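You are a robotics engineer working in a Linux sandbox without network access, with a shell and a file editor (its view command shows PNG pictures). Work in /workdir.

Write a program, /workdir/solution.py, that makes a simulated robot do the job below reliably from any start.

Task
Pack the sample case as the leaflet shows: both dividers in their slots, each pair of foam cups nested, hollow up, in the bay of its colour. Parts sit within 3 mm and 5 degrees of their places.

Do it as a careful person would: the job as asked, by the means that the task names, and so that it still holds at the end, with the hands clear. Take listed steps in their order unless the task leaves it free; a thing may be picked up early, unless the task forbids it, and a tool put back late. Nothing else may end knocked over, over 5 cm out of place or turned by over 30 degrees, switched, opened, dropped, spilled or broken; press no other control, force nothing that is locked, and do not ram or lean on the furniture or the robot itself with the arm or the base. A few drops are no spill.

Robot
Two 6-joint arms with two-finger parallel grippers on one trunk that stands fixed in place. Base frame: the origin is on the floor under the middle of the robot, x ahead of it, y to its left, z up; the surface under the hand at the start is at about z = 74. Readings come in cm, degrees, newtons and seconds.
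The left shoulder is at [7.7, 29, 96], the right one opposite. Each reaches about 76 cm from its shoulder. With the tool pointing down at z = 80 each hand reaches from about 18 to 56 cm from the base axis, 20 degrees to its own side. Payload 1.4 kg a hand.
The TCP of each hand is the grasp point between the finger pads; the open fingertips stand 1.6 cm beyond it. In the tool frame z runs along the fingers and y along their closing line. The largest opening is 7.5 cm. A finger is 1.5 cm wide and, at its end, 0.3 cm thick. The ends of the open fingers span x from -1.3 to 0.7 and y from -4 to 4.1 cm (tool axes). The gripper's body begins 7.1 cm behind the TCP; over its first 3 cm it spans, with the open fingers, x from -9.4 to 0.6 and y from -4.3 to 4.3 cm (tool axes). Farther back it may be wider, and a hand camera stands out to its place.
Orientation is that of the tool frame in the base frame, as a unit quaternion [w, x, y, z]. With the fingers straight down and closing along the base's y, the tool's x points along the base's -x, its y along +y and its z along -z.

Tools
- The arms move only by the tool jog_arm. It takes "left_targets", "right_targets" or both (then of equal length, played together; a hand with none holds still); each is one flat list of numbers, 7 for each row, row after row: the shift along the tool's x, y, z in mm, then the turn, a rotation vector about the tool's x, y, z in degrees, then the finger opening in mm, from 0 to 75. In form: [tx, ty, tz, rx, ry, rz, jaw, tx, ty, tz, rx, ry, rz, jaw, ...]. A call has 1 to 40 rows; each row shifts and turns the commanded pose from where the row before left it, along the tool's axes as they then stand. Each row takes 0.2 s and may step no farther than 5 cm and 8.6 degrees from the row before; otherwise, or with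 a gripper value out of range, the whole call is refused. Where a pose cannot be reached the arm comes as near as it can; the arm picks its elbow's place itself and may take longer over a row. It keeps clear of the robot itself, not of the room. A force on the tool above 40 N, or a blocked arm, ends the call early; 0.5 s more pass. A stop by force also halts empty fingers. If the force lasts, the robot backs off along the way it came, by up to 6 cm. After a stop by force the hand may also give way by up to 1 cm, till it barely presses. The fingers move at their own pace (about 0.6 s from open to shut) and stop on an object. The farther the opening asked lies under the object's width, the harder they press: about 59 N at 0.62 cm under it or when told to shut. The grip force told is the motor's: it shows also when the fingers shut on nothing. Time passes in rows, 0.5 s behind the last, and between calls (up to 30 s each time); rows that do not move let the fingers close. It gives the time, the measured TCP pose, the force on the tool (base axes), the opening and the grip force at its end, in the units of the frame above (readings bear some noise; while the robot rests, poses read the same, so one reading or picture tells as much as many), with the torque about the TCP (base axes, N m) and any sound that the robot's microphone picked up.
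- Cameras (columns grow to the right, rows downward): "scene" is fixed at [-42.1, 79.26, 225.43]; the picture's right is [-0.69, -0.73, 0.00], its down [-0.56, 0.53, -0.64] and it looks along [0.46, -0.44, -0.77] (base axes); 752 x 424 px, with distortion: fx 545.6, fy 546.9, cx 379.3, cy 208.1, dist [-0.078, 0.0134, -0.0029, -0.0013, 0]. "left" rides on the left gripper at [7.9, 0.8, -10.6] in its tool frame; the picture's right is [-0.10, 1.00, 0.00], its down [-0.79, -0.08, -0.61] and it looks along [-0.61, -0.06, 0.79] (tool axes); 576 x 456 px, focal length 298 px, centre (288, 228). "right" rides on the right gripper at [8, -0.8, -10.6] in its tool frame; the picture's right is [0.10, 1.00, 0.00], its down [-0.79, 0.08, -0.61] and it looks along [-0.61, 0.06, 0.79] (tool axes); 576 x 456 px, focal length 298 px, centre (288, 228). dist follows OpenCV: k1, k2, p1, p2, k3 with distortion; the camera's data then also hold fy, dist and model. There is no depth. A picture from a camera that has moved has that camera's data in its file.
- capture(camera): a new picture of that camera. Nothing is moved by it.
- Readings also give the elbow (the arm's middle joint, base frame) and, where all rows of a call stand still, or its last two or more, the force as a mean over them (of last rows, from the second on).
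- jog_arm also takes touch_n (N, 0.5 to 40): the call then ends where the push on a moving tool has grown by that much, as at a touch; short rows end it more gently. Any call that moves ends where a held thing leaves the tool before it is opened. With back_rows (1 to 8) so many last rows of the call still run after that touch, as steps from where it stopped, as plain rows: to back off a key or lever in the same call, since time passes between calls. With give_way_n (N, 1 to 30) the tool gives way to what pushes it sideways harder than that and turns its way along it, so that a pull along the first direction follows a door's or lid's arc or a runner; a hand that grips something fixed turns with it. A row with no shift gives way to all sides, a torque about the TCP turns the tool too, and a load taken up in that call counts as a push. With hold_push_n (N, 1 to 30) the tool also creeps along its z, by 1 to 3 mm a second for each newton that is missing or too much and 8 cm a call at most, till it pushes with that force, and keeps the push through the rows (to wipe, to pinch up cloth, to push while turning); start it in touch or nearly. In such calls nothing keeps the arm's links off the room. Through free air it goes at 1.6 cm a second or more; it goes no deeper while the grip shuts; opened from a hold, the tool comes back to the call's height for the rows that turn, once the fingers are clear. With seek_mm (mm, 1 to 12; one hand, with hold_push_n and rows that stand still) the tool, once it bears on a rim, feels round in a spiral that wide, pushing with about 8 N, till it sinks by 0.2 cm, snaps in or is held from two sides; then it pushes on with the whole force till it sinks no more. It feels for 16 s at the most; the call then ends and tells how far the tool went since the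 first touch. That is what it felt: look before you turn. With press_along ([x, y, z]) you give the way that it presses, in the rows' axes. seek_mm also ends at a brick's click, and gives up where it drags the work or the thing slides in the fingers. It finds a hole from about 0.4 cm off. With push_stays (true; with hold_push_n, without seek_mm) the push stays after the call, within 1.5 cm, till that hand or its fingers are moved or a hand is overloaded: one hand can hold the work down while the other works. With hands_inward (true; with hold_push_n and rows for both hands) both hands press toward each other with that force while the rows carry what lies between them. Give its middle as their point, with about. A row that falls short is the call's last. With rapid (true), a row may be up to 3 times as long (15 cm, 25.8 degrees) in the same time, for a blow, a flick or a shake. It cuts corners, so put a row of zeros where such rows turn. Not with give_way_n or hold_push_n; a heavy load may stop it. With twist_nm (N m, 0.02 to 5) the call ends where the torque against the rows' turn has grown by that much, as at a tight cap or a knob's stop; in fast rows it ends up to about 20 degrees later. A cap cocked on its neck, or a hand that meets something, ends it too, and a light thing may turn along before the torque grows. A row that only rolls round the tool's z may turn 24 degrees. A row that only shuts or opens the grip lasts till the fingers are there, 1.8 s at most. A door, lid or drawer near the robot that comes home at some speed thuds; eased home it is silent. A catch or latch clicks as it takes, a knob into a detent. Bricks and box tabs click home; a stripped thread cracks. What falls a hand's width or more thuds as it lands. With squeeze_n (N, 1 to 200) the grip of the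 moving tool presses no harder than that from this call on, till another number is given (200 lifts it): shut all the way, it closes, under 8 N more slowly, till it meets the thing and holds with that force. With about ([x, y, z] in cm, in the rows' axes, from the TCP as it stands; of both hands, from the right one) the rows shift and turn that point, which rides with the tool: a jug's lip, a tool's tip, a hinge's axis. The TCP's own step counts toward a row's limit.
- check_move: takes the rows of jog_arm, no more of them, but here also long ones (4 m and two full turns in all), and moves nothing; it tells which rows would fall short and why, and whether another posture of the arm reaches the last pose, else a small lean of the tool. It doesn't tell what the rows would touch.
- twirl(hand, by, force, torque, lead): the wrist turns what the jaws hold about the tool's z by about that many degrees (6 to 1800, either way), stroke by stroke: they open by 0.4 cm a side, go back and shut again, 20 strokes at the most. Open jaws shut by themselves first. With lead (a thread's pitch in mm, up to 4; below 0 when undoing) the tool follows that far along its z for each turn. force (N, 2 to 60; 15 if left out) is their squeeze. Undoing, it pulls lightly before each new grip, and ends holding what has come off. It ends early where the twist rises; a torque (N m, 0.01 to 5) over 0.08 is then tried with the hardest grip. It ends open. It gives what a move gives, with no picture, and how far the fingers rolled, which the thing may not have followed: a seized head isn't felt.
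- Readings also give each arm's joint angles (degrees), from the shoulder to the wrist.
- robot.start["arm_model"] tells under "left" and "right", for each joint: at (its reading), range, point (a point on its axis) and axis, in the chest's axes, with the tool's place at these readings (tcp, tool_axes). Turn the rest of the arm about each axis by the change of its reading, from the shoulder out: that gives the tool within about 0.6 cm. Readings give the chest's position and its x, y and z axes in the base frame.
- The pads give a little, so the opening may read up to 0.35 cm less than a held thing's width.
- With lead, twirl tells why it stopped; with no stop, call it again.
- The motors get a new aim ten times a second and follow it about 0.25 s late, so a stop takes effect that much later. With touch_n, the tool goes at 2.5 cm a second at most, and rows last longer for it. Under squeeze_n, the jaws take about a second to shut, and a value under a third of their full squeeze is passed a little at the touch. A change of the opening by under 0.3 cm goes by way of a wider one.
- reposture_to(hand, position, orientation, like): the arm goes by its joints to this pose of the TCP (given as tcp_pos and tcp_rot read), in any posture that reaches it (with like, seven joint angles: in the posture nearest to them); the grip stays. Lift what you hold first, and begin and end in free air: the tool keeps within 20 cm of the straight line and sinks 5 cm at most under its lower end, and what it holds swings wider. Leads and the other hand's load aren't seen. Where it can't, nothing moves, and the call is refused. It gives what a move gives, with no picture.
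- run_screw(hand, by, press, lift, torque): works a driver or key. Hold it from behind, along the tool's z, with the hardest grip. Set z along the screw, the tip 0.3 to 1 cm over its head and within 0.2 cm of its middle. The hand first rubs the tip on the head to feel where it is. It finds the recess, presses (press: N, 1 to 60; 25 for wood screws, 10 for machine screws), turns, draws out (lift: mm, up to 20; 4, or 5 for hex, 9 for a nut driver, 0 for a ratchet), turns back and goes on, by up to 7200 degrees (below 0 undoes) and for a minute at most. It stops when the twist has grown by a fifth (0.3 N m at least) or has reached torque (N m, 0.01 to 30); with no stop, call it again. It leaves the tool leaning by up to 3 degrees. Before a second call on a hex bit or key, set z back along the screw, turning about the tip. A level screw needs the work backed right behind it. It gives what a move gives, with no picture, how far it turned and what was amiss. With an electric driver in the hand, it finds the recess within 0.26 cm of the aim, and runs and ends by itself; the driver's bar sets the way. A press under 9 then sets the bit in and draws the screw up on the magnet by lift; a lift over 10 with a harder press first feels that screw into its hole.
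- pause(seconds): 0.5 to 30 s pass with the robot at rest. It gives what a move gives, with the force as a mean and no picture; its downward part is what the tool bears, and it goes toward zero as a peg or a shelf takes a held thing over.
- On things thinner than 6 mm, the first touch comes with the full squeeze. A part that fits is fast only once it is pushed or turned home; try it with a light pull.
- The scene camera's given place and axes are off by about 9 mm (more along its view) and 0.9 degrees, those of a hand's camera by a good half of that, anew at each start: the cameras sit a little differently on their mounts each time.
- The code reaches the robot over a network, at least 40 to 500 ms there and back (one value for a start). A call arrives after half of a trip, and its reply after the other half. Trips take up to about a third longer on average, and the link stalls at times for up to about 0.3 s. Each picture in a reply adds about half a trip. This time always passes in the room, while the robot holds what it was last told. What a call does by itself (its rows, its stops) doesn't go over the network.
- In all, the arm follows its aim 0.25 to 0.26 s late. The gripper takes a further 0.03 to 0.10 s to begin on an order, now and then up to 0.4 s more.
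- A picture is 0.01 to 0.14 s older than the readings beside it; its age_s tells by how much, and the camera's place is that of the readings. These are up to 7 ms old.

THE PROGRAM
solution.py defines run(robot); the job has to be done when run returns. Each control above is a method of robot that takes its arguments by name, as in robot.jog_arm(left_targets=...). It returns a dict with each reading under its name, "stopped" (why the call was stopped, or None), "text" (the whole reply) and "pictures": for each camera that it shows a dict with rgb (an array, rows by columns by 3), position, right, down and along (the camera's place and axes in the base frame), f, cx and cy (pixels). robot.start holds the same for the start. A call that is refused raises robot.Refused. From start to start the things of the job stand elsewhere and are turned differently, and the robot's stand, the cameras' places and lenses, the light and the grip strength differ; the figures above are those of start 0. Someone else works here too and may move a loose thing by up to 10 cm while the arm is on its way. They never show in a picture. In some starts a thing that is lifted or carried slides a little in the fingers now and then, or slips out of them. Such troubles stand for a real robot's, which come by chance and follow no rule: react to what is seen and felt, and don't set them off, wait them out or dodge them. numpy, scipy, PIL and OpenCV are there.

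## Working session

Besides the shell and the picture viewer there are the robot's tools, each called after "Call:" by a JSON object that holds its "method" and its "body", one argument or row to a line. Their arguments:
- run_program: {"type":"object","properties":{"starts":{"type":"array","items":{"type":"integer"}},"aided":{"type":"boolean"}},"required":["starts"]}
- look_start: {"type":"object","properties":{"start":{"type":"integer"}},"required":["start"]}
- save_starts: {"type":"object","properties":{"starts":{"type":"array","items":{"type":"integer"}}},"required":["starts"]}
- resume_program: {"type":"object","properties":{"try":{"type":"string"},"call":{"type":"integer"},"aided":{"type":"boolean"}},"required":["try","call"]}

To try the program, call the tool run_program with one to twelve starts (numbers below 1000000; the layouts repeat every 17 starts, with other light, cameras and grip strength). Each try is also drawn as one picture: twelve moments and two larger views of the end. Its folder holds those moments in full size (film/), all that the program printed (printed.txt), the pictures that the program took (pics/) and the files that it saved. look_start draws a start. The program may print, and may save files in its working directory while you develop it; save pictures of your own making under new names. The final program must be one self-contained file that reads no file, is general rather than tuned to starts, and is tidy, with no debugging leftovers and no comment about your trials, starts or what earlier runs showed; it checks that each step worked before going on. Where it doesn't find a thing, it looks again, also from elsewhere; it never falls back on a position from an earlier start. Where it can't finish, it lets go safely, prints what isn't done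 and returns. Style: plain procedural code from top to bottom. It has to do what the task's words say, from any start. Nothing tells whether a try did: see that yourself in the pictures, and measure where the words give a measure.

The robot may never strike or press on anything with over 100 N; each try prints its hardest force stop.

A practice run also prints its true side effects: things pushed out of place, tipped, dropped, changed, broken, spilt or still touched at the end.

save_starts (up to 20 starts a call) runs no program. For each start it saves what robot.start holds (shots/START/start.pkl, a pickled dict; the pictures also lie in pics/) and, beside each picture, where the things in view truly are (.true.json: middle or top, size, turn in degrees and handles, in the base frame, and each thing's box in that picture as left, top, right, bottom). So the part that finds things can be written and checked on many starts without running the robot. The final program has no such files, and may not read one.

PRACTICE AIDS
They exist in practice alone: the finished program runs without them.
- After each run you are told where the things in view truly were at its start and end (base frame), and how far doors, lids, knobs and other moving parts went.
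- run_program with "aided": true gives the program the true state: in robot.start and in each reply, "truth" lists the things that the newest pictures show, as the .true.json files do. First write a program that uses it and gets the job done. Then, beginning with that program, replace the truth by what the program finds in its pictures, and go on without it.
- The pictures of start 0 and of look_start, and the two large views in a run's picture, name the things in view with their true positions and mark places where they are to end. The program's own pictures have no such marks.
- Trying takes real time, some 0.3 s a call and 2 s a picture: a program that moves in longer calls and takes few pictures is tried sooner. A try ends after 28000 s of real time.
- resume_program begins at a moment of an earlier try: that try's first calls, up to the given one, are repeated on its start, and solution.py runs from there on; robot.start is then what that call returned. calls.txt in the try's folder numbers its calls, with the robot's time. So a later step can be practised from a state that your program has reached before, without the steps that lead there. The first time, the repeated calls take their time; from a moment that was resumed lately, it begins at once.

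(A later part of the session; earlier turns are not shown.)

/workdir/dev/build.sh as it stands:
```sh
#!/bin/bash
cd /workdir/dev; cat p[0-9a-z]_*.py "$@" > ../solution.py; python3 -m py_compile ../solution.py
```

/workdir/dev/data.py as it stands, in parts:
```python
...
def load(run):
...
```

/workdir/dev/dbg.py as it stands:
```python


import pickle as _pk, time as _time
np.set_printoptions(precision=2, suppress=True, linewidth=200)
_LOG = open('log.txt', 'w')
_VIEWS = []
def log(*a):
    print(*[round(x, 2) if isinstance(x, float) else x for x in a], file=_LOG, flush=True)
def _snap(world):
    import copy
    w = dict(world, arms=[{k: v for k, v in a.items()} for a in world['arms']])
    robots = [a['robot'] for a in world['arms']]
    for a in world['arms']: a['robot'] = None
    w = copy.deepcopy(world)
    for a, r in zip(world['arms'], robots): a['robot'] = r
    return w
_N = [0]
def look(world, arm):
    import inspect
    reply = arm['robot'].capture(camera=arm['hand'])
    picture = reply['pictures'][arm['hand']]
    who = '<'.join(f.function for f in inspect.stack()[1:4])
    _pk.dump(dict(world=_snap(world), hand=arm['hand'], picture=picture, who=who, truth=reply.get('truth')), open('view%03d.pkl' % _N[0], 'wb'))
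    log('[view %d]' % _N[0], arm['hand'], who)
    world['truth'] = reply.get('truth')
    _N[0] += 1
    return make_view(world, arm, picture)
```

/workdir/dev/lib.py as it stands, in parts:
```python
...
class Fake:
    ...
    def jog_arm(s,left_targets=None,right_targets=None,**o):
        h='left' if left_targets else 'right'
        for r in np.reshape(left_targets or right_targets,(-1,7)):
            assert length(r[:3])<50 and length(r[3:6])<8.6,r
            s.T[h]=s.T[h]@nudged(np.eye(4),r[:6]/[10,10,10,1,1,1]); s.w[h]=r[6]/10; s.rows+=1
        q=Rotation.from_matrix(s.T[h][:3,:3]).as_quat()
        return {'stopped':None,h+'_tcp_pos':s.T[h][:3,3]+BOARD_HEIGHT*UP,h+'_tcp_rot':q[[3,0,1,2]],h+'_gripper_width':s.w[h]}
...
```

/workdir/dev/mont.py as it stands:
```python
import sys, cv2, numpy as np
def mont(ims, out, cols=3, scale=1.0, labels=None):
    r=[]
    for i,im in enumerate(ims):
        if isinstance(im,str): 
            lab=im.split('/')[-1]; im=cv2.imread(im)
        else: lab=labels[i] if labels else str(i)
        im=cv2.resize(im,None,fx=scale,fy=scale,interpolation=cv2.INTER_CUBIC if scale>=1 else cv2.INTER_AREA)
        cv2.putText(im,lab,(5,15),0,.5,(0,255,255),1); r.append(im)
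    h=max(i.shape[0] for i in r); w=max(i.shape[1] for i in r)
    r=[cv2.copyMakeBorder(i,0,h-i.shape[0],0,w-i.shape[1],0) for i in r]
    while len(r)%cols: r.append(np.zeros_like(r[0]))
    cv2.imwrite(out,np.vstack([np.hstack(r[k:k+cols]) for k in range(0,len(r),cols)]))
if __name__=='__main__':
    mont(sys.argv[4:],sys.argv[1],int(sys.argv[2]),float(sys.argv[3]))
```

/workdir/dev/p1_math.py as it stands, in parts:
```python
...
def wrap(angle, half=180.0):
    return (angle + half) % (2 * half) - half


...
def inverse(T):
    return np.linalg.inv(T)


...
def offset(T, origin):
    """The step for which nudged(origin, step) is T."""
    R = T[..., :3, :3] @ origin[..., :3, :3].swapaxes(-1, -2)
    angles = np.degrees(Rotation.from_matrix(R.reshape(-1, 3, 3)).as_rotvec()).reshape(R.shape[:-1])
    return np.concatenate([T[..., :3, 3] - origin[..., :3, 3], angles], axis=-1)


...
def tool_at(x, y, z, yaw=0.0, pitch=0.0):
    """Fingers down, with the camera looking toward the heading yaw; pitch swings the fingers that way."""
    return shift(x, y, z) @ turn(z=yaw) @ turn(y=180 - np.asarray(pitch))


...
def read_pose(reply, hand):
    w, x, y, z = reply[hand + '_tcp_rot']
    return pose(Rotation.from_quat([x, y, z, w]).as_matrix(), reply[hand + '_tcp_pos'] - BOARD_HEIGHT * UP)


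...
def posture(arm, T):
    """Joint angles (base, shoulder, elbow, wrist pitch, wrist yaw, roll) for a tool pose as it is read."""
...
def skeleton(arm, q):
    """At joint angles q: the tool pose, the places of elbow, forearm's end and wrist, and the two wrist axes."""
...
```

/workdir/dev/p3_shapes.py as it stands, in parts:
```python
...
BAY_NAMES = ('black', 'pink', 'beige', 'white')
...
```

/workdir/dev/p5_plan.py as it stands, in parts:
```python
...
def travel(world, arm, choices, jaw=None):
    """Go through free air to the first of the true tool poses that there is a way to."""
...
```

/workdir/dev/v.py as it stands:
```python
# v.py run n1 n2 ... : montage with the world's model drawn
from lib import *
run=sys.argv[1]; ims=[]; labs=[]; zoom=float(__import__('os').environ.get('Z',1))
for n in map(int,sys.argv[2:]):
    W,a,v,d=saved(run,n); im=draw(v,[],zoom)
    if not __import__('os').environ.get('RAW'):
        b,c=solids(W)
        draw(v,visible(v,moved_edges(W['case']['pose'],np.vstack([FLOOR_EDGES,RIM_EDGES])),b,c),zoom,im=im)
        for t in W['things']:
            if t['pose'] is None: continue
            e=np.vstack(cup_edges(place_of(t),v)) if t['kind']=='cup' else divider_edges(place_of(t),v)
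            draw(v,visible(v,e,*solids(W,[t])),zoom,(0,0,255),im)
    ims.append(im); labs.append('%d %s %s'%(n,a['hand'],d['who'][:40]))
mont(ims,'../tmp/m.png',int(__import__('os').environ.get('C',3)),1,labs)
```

```bash
cd /workdir/runs/011_start4; grep -v '^\[view\|noticed\|calib' log.txt | cut -c1-170
```

```text
platform [ 0.77 -0.    0.25]
move blue left 0.45 0
   resting blue [-0.12  0.1  -0.01 -0.01  0.02  0.14] 118 0.97 True
   resting blue [-0.07  0.01 -0.   -0.    0.04 -0.06] 117 0.94 True
   at grip [-0.06  0.04 -0.03  0.35  0.31 -0.28]
   held blue [ 0.01 -0.01 -0.   -0.04 -0.   -0.12] 55 0.86 True 1 width 0.25
   case [ 0.01  0.   -0.   -0.16  0.02  0.03] 516 0.88
   held blue [-0.01  0.07  0.   -0.08  0.02 -0.16] 57 0.88 True 1 width 0.25
   case [-0.    0.    0.01  0.   -0.02  0.01] 519 0.88
   case [-0.02 -0.03 -0.    0.07 -0.   -0.04] 348 0.99
   held blue [-0.01  0.03 -0.13 -0.18 -0.33 -0.  ] 167 0.91 True 1 width 0.25
   case [ 0.02  0.03  0.01 -0.01 -0.03  0.04] 497 0.87
   case [-0.02 -0.07 -0.02  0.12 -0.02 -0.09] 341 0.9
   held blue [ 0.04 -0.02  0.01  0.02  0.02  0.03] 170 0.93 True 1 width 0.25
   at 4.85 miss 0.15 [ 0.01 -0.06 -0.06 -0.22 -0.18 -0.29] tool [ 0.06 -0.07 -0.05 -0.25 -0.23 -0.22]
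   case [-0.02 -0.03 -0.02  0.04 -0.   -0.02] 499 0.86
   case [ 0.01 -0.05  0.01  0.08 -0.   -0.08] 343 0.9
   held blue [-0.03 -0.01  0.02  0.05 -0.06 -0.03] 168 0.92 True 1 width 0.25
   at 4.85 miss 0.15 [-0.1  -0.01 -0.09 -0.09  0.13 -0.1 ] tool [-0.11 -0.01 -0.09  0.02  0.07 -0.14]
   case [ 0.02  0.03  0.01  0.01 -0.07 -0.02] 495 0.86
   case [ 0.01 -0.09 -0.    0.06  0.05 -0.1 ] 341 0.9
   held blue [ 0.02 -0.02  0.01 -0.14  0.03  0.08] 170 0.93 True 1 width 0.25
   at 4.85 miss 0.13 [-0.01  0.02 -0.11  0.08 -0.1   0.04] tool [ 0.02  0.02 -0.08  0.07 -0.02  0.08]
   case [ 0.03  0.04  0.01 -0.02  0.07  0.08] 499 0.87
   case [-0.02 -0.14 -0.01  0.09 -0.02 -0.2 ] 340 0.89
   held blue [ 0.01  0.01 -0.02  0.19  0.   -0.01] 171 0.93 True 1 width 0.25
   at 4.85 miss 0.1 [-0.03 -0.04 -0.01  0.04  0.24 -0.25] tool [ 0.01 -0.02 -0.02  0.01  0.12 -0.14]
   case [ 0.01  0.05 -0.03  0.04  0.01  0.06] 500 0.89
   case [-0.02 -0.2   0.02  0.05  0.   -0.2 ] 313 0.86
   held blue [-0.03  0.03 -0.    0.01  0.07 -0.01] 156 0.95 True 1 width 0.25
   at 3.5 miss 0.09 [ 0.03 -0.08 -0.03 -0.02  0.2   0.02] tool [ 0.    0.   -0.07 -0.05  0.19  0.08]
   case [-0.06 -0.05 -0.03  0.06  0.01 -0.11] 421 0.87
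   case [ 0.03 -0.13  0.04 -0.03  0.02 -0.08] 318 0.91
   held blue [ 0.01 -0.02  0.02 -0.43  0.13  0.01] 123 0.92 True 1 width 0.25
   at 1.5 miss 0.07 [-0.02  0.03 -0.    0.12 -0.66  0.07] tool [-0.06 -0.04 -0.01  0.06 -0.22 -0.1 ]
   case [-0.01 -0.03  0.01 -0.09  0.03 -0.07] 403 0.89
   case [ 0.06 -0.11  0.04  0.02 -0.   -0.07] 319 0.92
   held blue [-0.   -0.    0.01  0.23 -0.01  0.05] 107 0.97 True 1 width 0.25
   at 0 miss 0.08 [ 0.04  0.01 -0.03  0.06  0.32 -0.1 ] tool [ 0.04 -0.02 -0.02 -0.02  0.13 -0.09]
   case [ 0.11  0.11  0.04 -0.03 -0.07  0.22] 469 0.85
RESULT blue [ 0.01  0.01 -0.01 -0.28  0.03 -0.1 ] 75 0.94 True
move yellow left 0.44 1
   resting yellow [-0.11 -0.67  0.03  0.06 -0.16  0.06] 106 0.98 True
   resting yellow [-0.07 -0.27  0.02  0.03  0.12  0.04] 94 0.98 True
   at grip [ 0.03  0.04 -0.06  0.06 -0.28  0.14]
   held yellow [ 0.    0.06 -0.   -0.01 -0.   -0.22] 42 0.82 True 1 width 0.27
   case [-0.03  0.1   0.02  0.1   0.05  0.23] 471 0.9
   held yellow [-0.06 -0.02 -0.   -0.01 -0.    0.01] 47 0.92 True 1 width 0.27
   case [-0.   -0.01 -0.    0.   -0.01 -0.02] 468 0.89
   case [-0.04 -0.06 -0.05 -0.01 -0.11 -0.16] 364 0.93
   held yellow [-0.03 -0.01  0.02  0.13 -0.06  0.  ] 143 0.84 True 8 width 0.27
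   case [ 0.01 -0.06 -0.    0.03 -0.04 -0.11] 440 0.91
   case [-0.03 -0.01 -0.03 -0.08 -0.08 -0.05] 310 0.93
   held yellow [-0.01 -0.02  0.04 -0.02  0.15 -0.01] 146 0.85 True 8 width 0.27
   at 4.85 miss 0.19 [ 0.03  0.09 -0.05  0.17  0.14  0.41] tool [ 0.02  0.01 -0.01  0.19 -0.05  0.29]
   case [-0.08 -0.08  0.05 -0.03  0.03 -0.12] 446 0.9
   case [ 0.06  0.05 -0.07 -0.03 -0.12  0.04] 312 0.94
   held yellow [ 0.02  0.05 -0.05 -0.19  0.01 -0.07] 146 0.85 True 8 width 0.27
   at 4.85 miss 0.11 [ 0.04  0.05  0.08  0.18 -0.    0.02] tool [-0.02 -0.06  0.09 -0.04  0.02 -0.17]
   case [ 0.02 -0.02 -0.01 -0.04 -0.03  0.02] 441 0.9
   case [ 0.04  0.07 -0.06 -0.01 -0.09  0.03] 307 0.92
   held yellow [ 0.01 -0.02  0.01  0.   -0.02 -0.01] 146 0.85 True 8 width 0.27
   at 4.85 miss 0.04 [-0.01  0.02 -0.03 -0.01  0.02  0.  ] tool [ 0.02  0.02 -0.02 -0.05 -0.    0.01]
   case [-0.05  0.02 -0.06  0.03  0.08 -0.  ] 392 0.91
   case [ 0.1   0.05  0.   -0.03 -0.18  0.05] 302 0.85
   held yellow [-0.   -0.   -0.    0.16 -0.02  0.07] 136 0.88 True 1 width 0.27
   at 3.5 miss 0.17 [ 0.05 -0.03  0.11 -0.2  -0.2  -0.06] tool [ 0.   -0.01  0.04 -0.02 -0.09  0.01]
   case [ 0.03  0.06 -0.02 -0.01  0.05  0.07] 354 0.89
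   case [ 0.07 -0.01  0.   -0.02 -0.19 -0.01] 253 0.82
   held yellow [-0.    0.01 -0.01  0.2   0.12  0.01] 111 0.92 True 1 width 0.27
   at 1.5 miss 0.1 [-0.04 -0.05  0.06 -0.39  0.1  -0.02] tool [-0.01  0.01  0.03 -0.2   0.03  0.06]
   case [ 0.   -0.08  0.04  0.09 -0.17 -0.09] 319 0.91
   case [ 0.07  0.09 -0.04 -0.07 -0.04  0.04] 255 0.84
   held yellow [-0.03 -0.07 -0.03  0.05 -0.14 -0.03] 86 0.93 True 1 width 0.27
   at 0 miss 0.04 [-0.01 -0.   -0.01 -0.42  0.01  0.1 ] tool [-0.05  0.   -0.01 -0.28 -0.01 -0.02]
   case [-0.01 -0.01  0.07 -0.03  0.03 -0.06] 386 0.91
RESULT yellow [-0.06  0.01  0.24 -0.43  0.11  0.17] 64 0.86 True
move black cup left 0.0 1
   resting black cup [-0.02 -0.08  0.32 -0.63  0.34 -0.45] 116 0.92 True
   resting black cup [ 0.04  0.05  0.03 -0.1  -0.2   0.45] 104 0.91 True
   at grip [-0.03 -0.04  0.02  0.19  0.07 -0.03]
   held black cup [-0.06 -0.01  0.01 -0.05  0.02  1.27] 102 0.92 True 1 width 0.43
   case [ 0.21  0.18  0.04 -0.16 -0.14  0.18] 275 0.94
   held black cup [-0.06  0.05 -0.03  0.09 -0.13  0.04] 98 0.88 True 1 width 0.43
   case [ 0.03  0.05 -0.02  0.02  0.05  0.05] 248 0.93
   held black cup [0.02 0.01 0.02 0.07 0.05 0.01] 97 0.88 True 1 width 0.43
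   at 5.05 miss 0.13 [-0.1  -0.03 -0.05 -0.07  0.39 -0.16] tool [-0.06  0.01 -0.03 -0.05  0.36 -0.12]
   case [-0.03 -0.05  0.04 -0.07 -0.04 -0.09] 202 0.85
   held black cup [-0.01  0.01 -0.01 -0.27 -0.22  0.05] 103 0.95 True 1 width 0.43
   at 0.9 miss 0.22 [ 0.06  0.09 -0.18 -0.04 -0.17  0.1 ] tool [ 0.05  0.04 -0.14 -0.15  0.09  0.16]
   case [-0.05 -0.05 -0.04  0.02  0.03 -0.05] 213 0.86
   held black cup [ 0.02 -0.01  0.01  0.04  0.02 -0.06] 102 0.94 True 1 width 0.43
   at 0.9 miss 0.08 [ 0.    0.05  0.04 -0.02  0.13 -0.12] tool [-0.03 -0.    0.02  0.03  0.13 -0.22]
   release [ 0.06 -0.04  0.01  0.16  0.11  0.19]
   case [-0.03 -0.11  0.08 -0.09 -0.06 -0.14] 258 0.89
RESULT black cup [ 0.27  0.14 -0.06  0.34 -0.51  0.13] 108 0.89 True
move pink cup left 0.69 1
   resting pink cup [-0.54  0.11  0.05  0.56  0.48  0.06] 106 0.95 True
   resting pink cup [ 0.   -0.02  0.   -0.04  0.2  -0.01] 99 0.93 True
   at grip [ 0.01 -0.07  0.01 -0.03  0.09 -0.01]
   held pink cup [ 0.07  0.02 -0.1  -1.23 -0.12 -0.35] 91 0.96 True 1 width 0.23
   case [-0.04 -0.21  0.01  0.05  0.07 -0.21] 219 0.92
   held pink cup [ 0.08  0.08 -0.02 -0.05  0.08 -0.08] 88 0.93 True 1 width 0.23
   case [-0.01  0.   -0.01  0.01  0.05 -0.04] 207 0.91
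   held pink cup [-0.   -0.02 -0.01  0.03 -0.05  0.13] 90 0.95 True 1 width 0.23
   at 5.01 miss 0.14 [0.04 0.02 0.13 0.06 0.01 0.09] tool [ 0.03 -0.02  0.11  0.05  0.07  0.19]
   case [ 0.03  0.12 -0.03  0.04  0.09  0.12] 144 0.81
   held pink cup [-0.01  0.01 -0.   -0.14 -0.09  0.  ] 93 0.98 True 1 width 0.23
   at 0.9 miss 0.18 [-0.05 -0.16  0.04 -0.14 -0.11 -0.06] tool [-0.   -0.03 -0.01  0.05  0.02  0.09]
   case [ 0.08  0.09  0.01 -0.01 -0.01  0.18] 144 0.81
   held pink cup [ 0.02  0.   -0.01 -0.03  0.19 -0.2 ] 92 0.97 True 1 width 0.23
   at 0.9 miss 0.12 [-0.07 -0.09 -0.01 -0.08 -0.13  0.03] tool [ 0.    0.01 -0.03 -0.13 -0.12 -0.05]
   release [-0.06 -0.02 -0.03  0.13  0.02 -0.13]
   case [ 0.03 -0.01  0.04 -0.06 -0.08  0.03] 181 0.89
RESULT pink cup [ 0.12 -0.07 -0.03 -0.64 -0.18 -0.96] 100 0.88 True
move beige cup left 0.73 1
   resting beige cup [-0.2   0.48  0.13 -0.13  0.44 -0.2 ] 121 0.94 True
   resting beige cup [ 0.   -0.09  0.01  0.02 -0.02 -0.15] 109 0.92 True
   at grip [ 0.05 -0.03  0.04 -0.11 -0.25  0.04]
   held beige cup [-0.1  -0.15 -0.1   1.3   0.55 -3.5 ] 87 0.94 True 1 width 0.32
   case [-0.2  -0.14  0.04  0.16  0.05 -0.13] 228 0.77
   held beige cup [ 0.02 -0.05  0.08  0.14 -0.07 -0.27] 91 0.96 True 1 width 0.32
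   case [-0.    0.05 -0.08 -0.01  0.13  0.09] 228 0.83
   held beige cup [-0.01  0.01  0.06  0.13  0.19 -0.09] 91 0.96 True 1 width 0.32
   at 5.05 miss 0.22 [ 0.05 -0.06  0.18 -0.14 -0.35 -0.11] tool [-0.   -0.02  0.15  0.05 -0.23  0.  ]
   case [-0.05 -0.01  0.05 -0.1  -0.08 -0.15] 183 0.82
   held beige cup [ 0.01 -0.03 -0.08 -0.08 -0.16  0.17] 93 0.98 True 1 width 0.32
   at 0.9 miss 0.09 [ 0.03 -0.05 -0.01  0.33  0.05  0.1 ] tool [ 0.01 -0.03 -0.05  0.04  0.02  0.02]
   release [ 0.02 -0.01 -0.01 -0.16 -0.12 -0.14]
   case [-0.01 -0.01  0.02  0.04  0.05  0.03] 194 0.83
RESULT beige cup [ 0.47 -0.46 -0.06 -0.08 -0.45  0.52] 111 0.96 True
move white cup left 0.3 1
   resting white cup [-0.08  0.07 -0.1   0.11 -0.1   0.08] 95 0.89 True
   resting white cup [-0.05  0.07 -0.02  0.06 -0.15  0.11] 90 0.85 True
   at grip [ 0.03 -0.02 -0.02  0.23 -0.04  0.03]
   held white cup [ 0.08 -0.26 -0.14  1.38  0.75 -5.87] 86 0.97 True 1 width 0.29
   case [ 0.14 -0.02 -0.   -0.03 -0.21  0.27] 146 0.82
   held white cup [-0.02  0.07 -0.02  0.07 -0.32 -0.49] 89 0.99 True 1 width 0.29
   case [-0.06 -0.14  0.01 -0.   -0.04 -0.14] 125 0.81
   held white cup [ 0.   -0.05 -0.03  0.03  0.01  0.02] 88 0.98 True 1 width 0.29
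   at 5.03 miss 0.21 [-0.1   0.08  0.13 -0.05  0.5   0.  ] tool [-0.11 -0.03  0.06 -0.03  0.45 -0.11]
   case [-0.04 -0.05 -0.01  0.05 -0.04 -0.05] 96 0.74
   held white cup [-0.01 -0.02  0.03 -0.03 -0.07 -0.03] 87 0.97 True 1 width 0.29
   at 0.9 miss 0.13 [-0.06  0.06 -0.08  0.14  0.2   0.22] tool [-0.09  0.04 -0.08  0.2   0.19  0.11]
   release [-0.05  0.01 -0.08  0.02 -0.11  0.3 ]
   case [ 0.16  0.2   0.05 -0.04 -0.05  0.22] 109 0.79
RESULT white cup [-0.19 -0.17  0.01 -0.49  0.23  2.28] 93 0.94 True
move black cup left 1.31 0
   resting black cup [-0.18 -0.22  0.02 -0.12 -0.03  0.23] 119 0.9 True
   resting black cup [ 0.09 -0.05 -0.01  0.12 -0.15  0.01] 111 0.9 True
   at grip [ 0.04 -0.02  0.   -0.01 -0.09  0.22]
   held black cup [-0.03 -0.06 -0.05  1.42  0.85 -3.96] 87 0.9 True 1 width 0.5
   case [ 0.2   0.33  0.02 -0.02  0.07  0.23] 127 0.85
   held black cup [-0.03  0.    0.05 -0.15 -0.71 -0.25] 86 0.9 True 3 width 0.5
   case [-0.03  0.06 -0.04  0.02  0.06  0.04] 106 0.71
   held black cup [ 0.02 -0.   -0.01  0.04 -0.01 -0.01] 90 0.94 True 1 width 0.5
   at 4.31 miss 0.09 [ 0.08  0.04 -0.01  0.14 -0.04  0.03] tool [ 0.07  0.09 -0.05  0.2   0.03  0.05]
   case [ 0.01 -0.03  0.02  0.05 -0.06 -0.01] 115 0.73
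   held black cup [-0.01  0.02 -0.04 -0.25  0.13 -0.16] 85 0.89 True 1 width 0.5
   at 0.9 miss 0.13 [-0.03  0.07 -0.06 -0.01  0.36  0.19] tool [-0.03  0.   -0.07 -0.13  0.05  0.13]
   release [ 0.02 -0.04 -0.01 -0.1  -0.24 -0.16]
   case [-0.02 -0.03  0.04  0.06 -0.01 -0.13] 142 0.76
RESULT black cup [-0.2  -0.1  -0.19 -0.72  3.32  5.52] 85 0.74 True
move pink cup right 1.31 0
   resting pink cup [0.03 0.25 0.07 0.08 0.19 0.13] 109 0.92 True
   resting pink cup [ 0.03 -0.26 -0.   -0.11 -0.33 -0.21] 92 0.89 True
   at grip [ 0.02 -0.06 -0.03  0.2  -0.04  0.12]
   held pink cup [ 0.39  0.04 -0.07 -1.9   3.94  6.43] 86 0.91 True 1 width 0.47
   case [-0.05 -0.23 -0.07 -0.05  0.03 -0.23] 78 0.82
   held pink cup [ 0.02 -0.09  0.02  0.23 -0.91  0.99] 85 0.89 True 1 width 0.47
   case [ 0.12 -0.08  0.02  0.05 -0.02 -0.13] 79 0.83
   held pink cup [ 0.03  0.03 -0.03  0.22  0.08  0.06] 87 0.92 True 1 width 0.47
   at 4.34 miss 0.26 [-0.25 -0.03 -0.07 -0.59  0.7  -0.15] tool [-0.11 -0.09 -0.04 -0.5   0.45 -0.27]
   case [-0.05  0.05  0.1   0.02 -0.02 -0.03] 83 0.87
   held pink cup [-0.04 -0.04  0.    0.37  0.22  0.13] 84 0.88 True 3 width 0.47
   at 0.9 miss 0.21 [0.18 0.   0.03 0.15 0.37 0.02] tool [ 0.12  0.09  0.13  0.19 -0.07 -0.03]
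   case [-0.06  0.1  -0.02 -0.02  0.02  0.14] 79 0.83
   held pink cup [ 0.03 -0.02  0.   -0.01  0.01  0.06] 86 0.91 True 1 width 0.47
   at 0.9 miss 0.11 [-0.02 -0.09  0.03  0.1  -0.01 -0.14] tool [-0.04  0.01  0.01  0.05  0.    0.05]
   release [ 0.01 -0.02 -0.03  0.06  0.15 -0.12]
   case [ 0.11 -0.19  0.02  0.07 -0.04 -0.11] 116 0.86
RESULT pink cup [-0.28 -0.34 -0.03 -2.03  4.35 -1.04] 91 0.88 True
move beige cup right 1.31 0
   resting beige cup [ 0.04  0.02  0.19 -0.01  0.11  0.06] 110 0.94 True
   resting beige cup [-0.11  0.18 -0.06  0.14 -0.04  0.39] 109 0.94 True
   at grip [ 0.05 -0.01  0.02  0.26  0.06  0.2 ]
   held beige cup [-0.25 -0.08 -0.02 -0.42 -0.09  2.12] 86 0.92 True 1 width 0.43
   case [-0.02  0.05 -0.02 -0.07  0.    0.04] 95 0.76
   held beige cup [ 0.13 -0.13 -0.04 -0.07  0.14  0.15] 89 0.95 True 1 width 0.43
   case [-0.07  0.11 -0.    0.03 -0.03  0.09] 73 0.68
   held beige cup [ 0.09  0.01  0.    0.13  0.15 -0.03] 82 0.88 True 1 width 0.43
   at 4.32 miss 0.09 [-0.01 -0.06 -0.05 -0.16  0.19  0.12] tool [-0.    0.04 -0.07 -0.01  0.08  0.09]
   case [ 0.05  0.01  0.1   0.12 -0.09 -0.12] 81 0.7
   held beige cup [ 0.01 -0.02 -0.08  0.2   0.27  0.19] 88 0.95 True 1 width 0.43
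   at 0.9 miss 0.1 [-0.07  0.    0.05 -0.22  0.34  0.04] tool [-0.04  0.06  0.08  0.15  0.01 -0.07]
   release [-0.01  0.05 -0.    0.01  0.02 -0.06]
   case [ 0.19 -0.25  0.05  0.01 -0.03 -0.17] 120 0.83
RESULT beige cup [-0.05  0.2  -0.33 -0.56  1.8   2.13] 94 0.83 True
move white cup right 1.31 0
   resting white cup [-0.09  0.25  0.09  0.44  0.    0.3 ] 109 0.94 True
   resting white cup [-0.    0.05 -0.06  0.1   0.19  0.16] 97 0.92 True
   at grip [ 0.03  0.02  0.02  0.12  0.14 -0.16]
   held white cup [ 0.11 -0.03 -0.1  -1.48  1.89  2.77] 90 0.97 True 1 width 0.5
   case [-0.04 -0.16 -0.18 -0.13  0.27  0.09] 178 0.8
   held white cup [-0.03 -0.    0.03  0.19 -0.43  0.6 ] 88 0.94 True 1 width 0.5
   case [ 0.13 -0.17 -0.01  0.06  0.03 -0.2 ] 167 0.77
   held white cup [-0.02 -0.02  0.01 -0.02 -0.12  0.13] 85 0.9 True 1 width 0.5
   at 4.28 miss 0.17 [-0.03  0.11  0.07  0.08 -0.08 -0.55] tool [ 0.06  0.01  0.07  0.17 -0.04 -0.57]
   case [-0.01  0.03 -0.   -0.04 -0.05  0.01] 132 0.79
   held white cup [-0.01 -0.02 -0.09  0.43  0.67 -0.24] 86 0.91 True 1 width 0.5
   at 0.9 miss 0.19 [-0.04 -0.1   0.04  0.23  0.43  0.64] tool [-0.02 -0.02 -0.04  0.08 -0.12  0.06]
   case [-0.1   0.14  0.03 -0.   -0.04  0.17] 133 0.79
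   held white cup [ 0.02 -0.04  0.02  0.28  0.06  0.04] 84 0.88 True 1 width 0.5
   at 0.9 miss 0.2 [ 0.07 -0.13 -0.09 -0.33  0.22 -0.19] tool [ 0.01  0.01 -0.02 -0.22 -0.08 -0.04]
   case [-0.01  0.05  0.02  0.04 -0.01  0.03] 134 0.79
   held white cup [ 0.    0.02  0.01 -0.07 -0.23  0.02] 85 0.9 True 1 width 0.5
   at 0.9 miss 0.05 [-0.02  0.01 -0.02 -0.03 -0.06 -0.26] tool [-0.05  0.03  0.    0.11  0.06 -0.09]
   release [-0.01 -0.    0.05  0.16  0.05 -0.05]
   case [ 0.13 -0.21  0.02  0.04  0.11 -0.23] 167 0.76
RESULT white cup [-0.15  0.1  -0.36 -1.38  2.15 -1.57] 53 0.47 False
```

View /workdir/runs/011_start4/film.png

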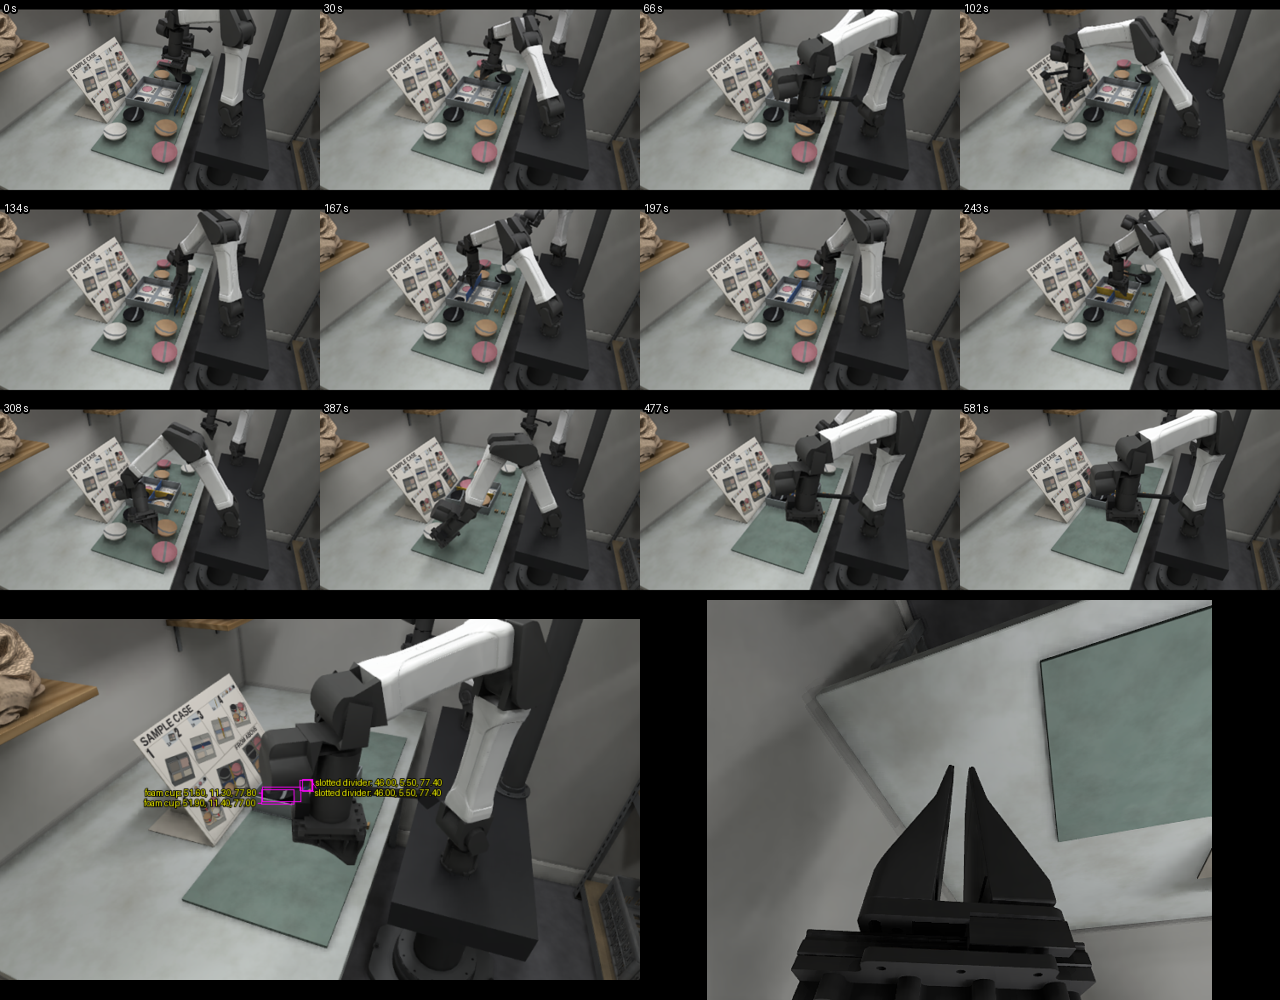

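```bash
cd /workdir/dev; cat > tr.py <<'E'
# true poses of things in the case whenever they change
from lib import *
run=sys.argv[1]; last={}
for f in sorted(glob.glob(f'/workdir/runs/{run}/view*.pkl')):
    d=pickle.load(open(f,'rb')); tr=d['truth']
    if not tr: continue
    if isinstance(tr,dict): tr=tr.get('things',tr)
    c=[t for t in tr if t['name']=='sample case']
    if c: C=c[0]
    out=[]
    for t in tr:
        if t['name'] in('foam cup',) and max(abs(t['centre'][0]-C['centre'][0]),abs(t['centre'][1]-C['centre'][1]))<11 and t['centre'][2]<80:
            e=np.array(t['centre'])-C['centre']; k=(e[0]<0)*2+(e[1]<0); 
            out.append('%s(%.1f %.1f %.1f y%d t%d)'%(BAY_NAMES[k][:2],*(e[:2]-5.8*np.sign(e[:2])),t['centre'][2],wrap(t['yaw']-C['yaw'],90),t['tilt']))
    s=' '.join(sorted(out))
    if s and s!=last.get('s'): print(f[-7:-4],d['who'][:22],C['centre'][:2],C['yaw'],s)
    last['s']=s
E
python3 tr.py 011_start4
```

```text
065 sight_work<set_down<ru [46.0, 5.5] -90.0 bl(0.2 0.2 78.0 y1 t6)
066 sight_work<set_down<ru [46.0, 5.5] -90.0 bl(0.1 0.1 78.2 y0 t6)
067 set_down<run<<module> [46.0, 5.5] -90.0 bl(0.2 0.1 77.0 y0 t0)
073 sight_work<set_down<ru [46.0, 5.5] -90.0 bl(0.2 0.1 77.0 y0 t0) pi(-0.0 -0.3 78.2 y0 t6)
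074 sight_work<set_down<ru [46.0, 5.5] -90.0 bl(0.2 0.1 77.0 y0 t0) pi(-0.0 -0.3 78.1 y0 t6)
075 set_down<run<<module> [46.0, 5.5] -90.0 bl(0.2 0.1 77.0 y0 t0) pi(0.1 -0.1 77.0 y-1 t0)
081 sight_work<set_down<ru [46.0, 5.5] -90.0 be(0.2 -0.1 78.2 y0 t7) bl(0.2 0.1 77.0 y0 t0) pi(0.1 -0.1 77.0 y-1 t0)
082 set_down<run<<module> [46.0, 5.5] -90.0 be(0.4 -0.5 77.0 y1 t0) bl(0.2 0.1 77.0 y0 t0) pi(0.1 -0.1 77.0 y-1 t0)
088 sight_work<set_down<ru [46.0, 5.5] -90.0 be(0.4 -0.5 77.0 y1 t0) bl(0.2 0.1 77.0 y0 t0) pi(0.1 -0.1 77.0 y-1 t0) wh(-0.1 -0.2 78.0 y0 t7)
089 set_down<run<<module> [46.0, 5.5] -90.0 be(0.4 -0.5 77.0 y1 t0) bl(0.2 0.1 77.0 y0 t0) pi(0.1 -0.1 77.0 y-1 t0) wh(-0.2 -0.2 77.0 y2 t0)
095 sight_work<set_down<ru [46.0, 5.5] -90.0 be(0.4 -0.5 77.0 y1 t0) bl(-0.1 0.2 79.1 y0 t4) bl(0.2 0.1 77.0 y0 t0) pi(0.1 -0.1 77.0 y-1 t0) wh(-0.2 -0.2 77.0 y2 t0)
096 set_down<run<<module> [46.0, 5.5] -90.0 be(0.4 -0.5 77.0 y1 t0) bl(-0.2 0.0 77.8 y6 t6) bl(0.1 0.1 77.0 y3 t0) pi(0.1 -0.1 77.0 y-1 t0) wh(-0.2 -0.2 77.0 y2 t0)
102 sight_work<set_down<ru [46.0, 5.5] -90.0 be(0.4 -0.5 77.0 y1 t0) bl(-0.2 0.0 77.8 y6 t6) bl(0.1 0.1 77.0 y3 t0) pi(0.1 -0.1 77.0 y-1 t0) pi(0.1 -0.1 79.2 y0 t4) wh(-0.2 -0.2 77.0 y2 t0)
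103 sight_work<set_down<ru [46.0, 5.5] -90.0 be(0.4 -0.5 77.0 y1 t0) bl(-0.2 0.0 77.8 y6 t6) bl(0.1 0.1 77.0 y3 t0) pi(-0.1 -0.2 79.1 y0 t4) pi(0.1 -0.1 77.0 y-1 t0) wh(-0.2 -0.2 77.0 y2 t0)
104 set_down<run<<module> [46.0, 5.5] -90.0 be(0.4 -0.5 77.0 y1 t0) bl(-0.2 0.0 77.8 y6 t6) bl(0.1 0.1 77.0 y3 t0) pi(-0.2 -0.3 77.7 y-1 t5) pi(0.1 -0.1 77.0 y-2 t0) wh(-0.2 -0.2 77.0 y2 t0)
110 sight_work<set_down<ru [46.0, 5.5] -90.0 be(0.0 0.1 79.1 y0 t4) be(0.4 -0.5 77.0 y1 t0) bl(-0.2 0.0 77.8 y6 t6) bl(0.1 0.1 77.0 y3 t0) pi(-0.2 -0.3 77.7 y-1 t5) pi(0.1 -0.1 77.0 y-2 t0) wh(-0.2 -0.2 77.0 y2 t0)
111 set_down<run<<module> [46.0, 5.5] -90.0 be(0.0 -0.2 77.7 y3 t3) be(0.2 -0.2 77.0 y4 t0) bl(-0.2 0.0 77.8 y5 t6) bl(0.1 0.1 77.0 y3 t0) pi(-0.2 -0.3 77.7 y-1 t5) pi(0.1 -0.1 77.0 y-2 t0) wh(-0.2 -0.2 77.0 y2 t0)
117 sight_work<set_down<ru [46.0, 5.5] -90.0 be(0.0 -0.2 77.7 y3 t3) be(0.2 -0.2 77.0 y4 t0) bl(-0.2 0.0 77.8 y5 t6) bl(0.1 0.1 77.0 y3 t0) pi(-0.2 -0.3 77.7 y-1 t5) pi(0.1 -0.1 77.0 y-2 t0) wh(-0.2 -0.2 77.0 y2 t0) wh(0.0 -0.2 79.1 y1 t4)
118 sight_work<set_down<ru [46.0, 5.5] -90.0 be(0.0 -0.2 77.7 y3 t3) be(0.2 -0.2 77.0 y4 t0) bl(-0.2 0.0 77.8 y5 t6) bl(0.1 0.1 77.0 y3 t0) pi(-0.2 -0.3 77.7 y-1 t5) pi(0.1 -0.1 77.0 y-2 t0) wh(-0.2 -0.2 77.0 y2 t0) wh(0.1 -0.2 79.0 y0 t4)
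119 sight_work<set_down<ru [46.0, 5.5] -90.0 be(0.0 -0.2 77.7 y3 t3) be(0.2 -0.2 77.0 y4 t0) bl(-0.2 0.0 77.8 y5 t6) bl(0.1 0.1 77.0 y3 t0) pi(-0.2 -0.3 77.7 y-1 t5) pi(0.1 -0.1 77.0 y-2 t0) wh(-0.2 -0.2 77.0 y2 t0) wh(0.0 0.0 79.0 y0 t4)
120 set_down<run<<module> [46.0, 5.5] -90.0 be(0.0 -0.2 77.7 y3 t3) be(0.2 -0.2 77.0 y4 t0) bl(-0.2 0.0 77.8 y5 t6) bl(0.1 0.1 77.0 y3 t0) pi(-0.2 -0.3 77.7 y-1 t5) pi(0.1 -0.1 77.0 y-2 t0) wh(-0.3 0.0 77.0 y12 t0) wh(-0.5 0.0 77.7 y11 t3)
```

```bash
cd /workdir/runs/011_start4; ls -l --time-style=full-iso view000.pkl view120.pkl | cut -c30-; head -5 calls.txt | cut -c1-200; grep -n capture calls.txt | sed -n '55,64p' | cut -c1-100; grep '^\[view' log.txt | sed -n '58,63p'; cd ../../dev; RAW=1 Z=1.5 C=2 python3 v.py 011_start4 65 81 95 117
```

```text
82 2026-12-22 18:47:13.709973230 +0000 view000.pkl
75 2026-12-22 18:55:59.465081068 +0000 view120.pkl
1 3.7 s jog_arm
2 5.9 s jog_arm
3 6.0 s capture
4 12.3 s jog_arm
5 12.4 s capture
159:159 238.0 s capture
161:161 239.4 s capture
162:162 239.6 s capture
165:165 241.8 s capture
166:166 242.0 s capture
171:171 246.7 s capture
174:174 259.2 s capture
181:181 265.6 s capture
189:189 274.6 s capture
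191:191 279.0 s capture
[view 57] left sight_work<set_down<run
[view 58] right sight_work<set_down<run
[view 59] left set_down<run<<module>
[view 60] left sight_resting<pick_up<run
[view 61] left sight_resting<pick_up<run
[view 62] left pick_up<run<<module>
```

View /workdir/tmp/m.png

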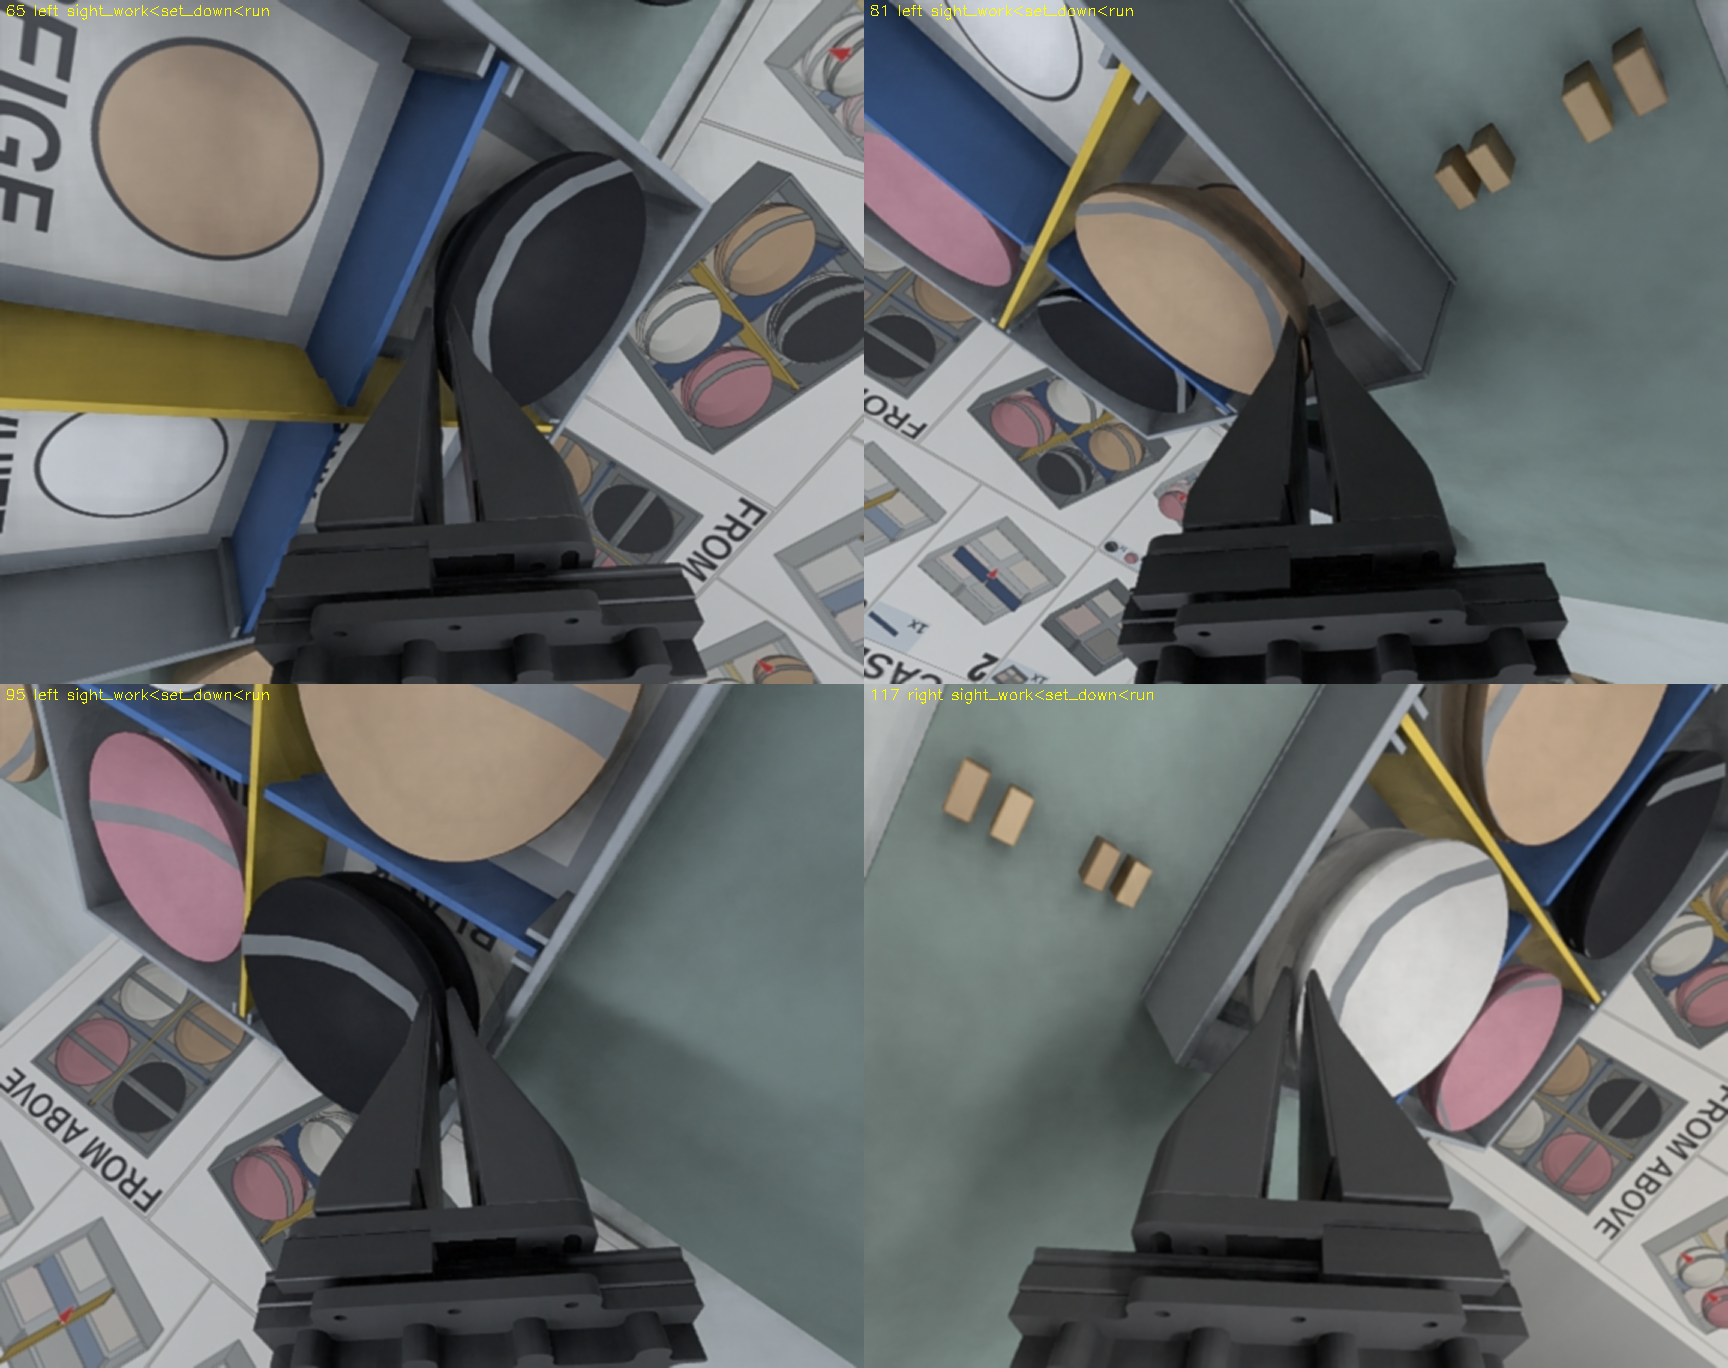

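```bash
cd /workdir/dev; cat > mkres.py <<'E'
# mkres.py run viewN -> res.py with the embedded world; prints the call number
import sys,pickle,base64,zlib
run,n=sys.argv[1],int(sys.argv[2])
d=pickle.load(open(f'/workdir/runs/{run}/view{n:03d}.pkl','rb')); W=d['world']; W.pop('truth',None)
calls=[l.split()[0] for l in open(f'/workdir/runs/{run}/calls.txt') if 'capture' in l]
import glob
first=int(sorted(glob.glob(f'/workdir/runs/{run}/view*.pkl'))[0][-7:-4])
total=len(glob.glob(f'/workdir/runs/{run}/view*.pkl'))
print('call',calls[n-first+len(calls)-total],d['who'])
open('res.py','w').write(f'''
def resumed(robot):
    import base64, zlib
    world = _pk.loads(zlib.decompress(base64.b64decode({base64.b64encode(zlib.compress(pickle.dumps(W)))!r})))
    for a in world['arms']: a['robot'] = robot
    return world
''')
E
python3 mkres.py 011_start4 59; cat > x7.py <<'E'

def run(robot):
    world = resumed(robot); arm = world['arms'][0]
    travel(world, arm, tool_at(45, 8, 16, 30, 20))
    q0 = posture(arm, arm['read']); cmd = q0.copy()
    for step in [0.12] * 12 + [-0.12] * 20 + [0.12] * 16 + [-0.5] * 4 + [0.5] * 4:
        new = cmd + step * np.array([1, 1, 1, 2, 2, 2])
        row = offset(inverse(skeleton(arm, cmd)[0]) @ skeleton(arm, new)[0], np.eye(4)) * [10, 10, 10, 1, 1, 1]
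        r = robot.jog_arm(left_targets=[*row, 9]); cmd = new
        log(cmd - q0, posture(arm, read_pose(r, 'left')) - cmd, r['left_contact_force'])
E
./build.sh dbg.py res.py x7.py
```

```text
call 171 set_down<run<<module>
```

Call:
{"method": "resume_program", "body": {
  "try": "011_start4",
  "call": 171,
  "aided": true
}}

```text
start 4: the program ran to its end; ended at 294 s after 57 calls; force stops 0; side effects: none; picture: runs/012_start4/film.png
truly, at the start (base frame, cm): slotted divider middle [31.2, 5.5, 77.0], turned -90.0 degrees; slotted divider middle [27.7, 5.5, 77.0], turned -90.0 degrees; foam cup middle [49.0, 25.5, 76.6], turned -90.0 degrees; foam cup middle [35.0, -14.5, 76.6], turned -10.0 degrees; foam cup middle [52.7, -29.7, 76.6], turned -120.0 degrees; foam cup middle [28.1, 41.4, 76.6], turned -78.0 degrees; foam cup middle [49.0, -14.5, 76.6], turned 4.0 degrees; foam cup middle [31.8, 28.8, 76.6], turned -2.0 degrees; foam cup middle [51.6, 38.3, 76.6], turned -160.0 degrees; foam cup middle [35.0, -28.0, 76.6], turned 131.0 degrees; sample case board middle [42.0, 5.5, 75.1], turned -90.0 degrees; sample case middle [46.0, 5.5, 77.3], turned -90.0 degrees; sample case leaflet middle [70.4, 11.5, 87.3], turned -88.0 degrees
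truly, at the end (base frame, cm): slotted divider middle [46.0, 5.5, 77.4], turned -90.0 degrees; slotted divider middle [46.0, 5.5, 77.4], turned 0.0 degrees; foam cup middle [49.0, 25.5, 76.6], turned -90.0 degrees; foam cup middle [35.0, -14.5, 76.6], turned -10.0 degrees; foam cup middle [52.7, -29.7, 76.6], turned -120.0 degrees; foam cup middle [28.1, 41.4, 76.6], turned -78.0 degrees; foam cup middle [49.0, -14.5, 76.6], turned 4.0 degrees; foam cup middle [31.8, 28.8, 76.6], turned -3.0 degrees; foam cup middle [51.6, 38.3, 76.6], turned -160.0 degrees; foam cup middle [35.0, -28.0, 76.6], turned 131.0 degrees; sample case middle [46.0, 5.5, 77.3], turned -90.0 degrees; sample case board middle [42.0, 5.5, 75.1], turned -90.0 degrees; sample case leaflet middle [70.4, 11.5, 87.3], turned -88.0 degrees
```

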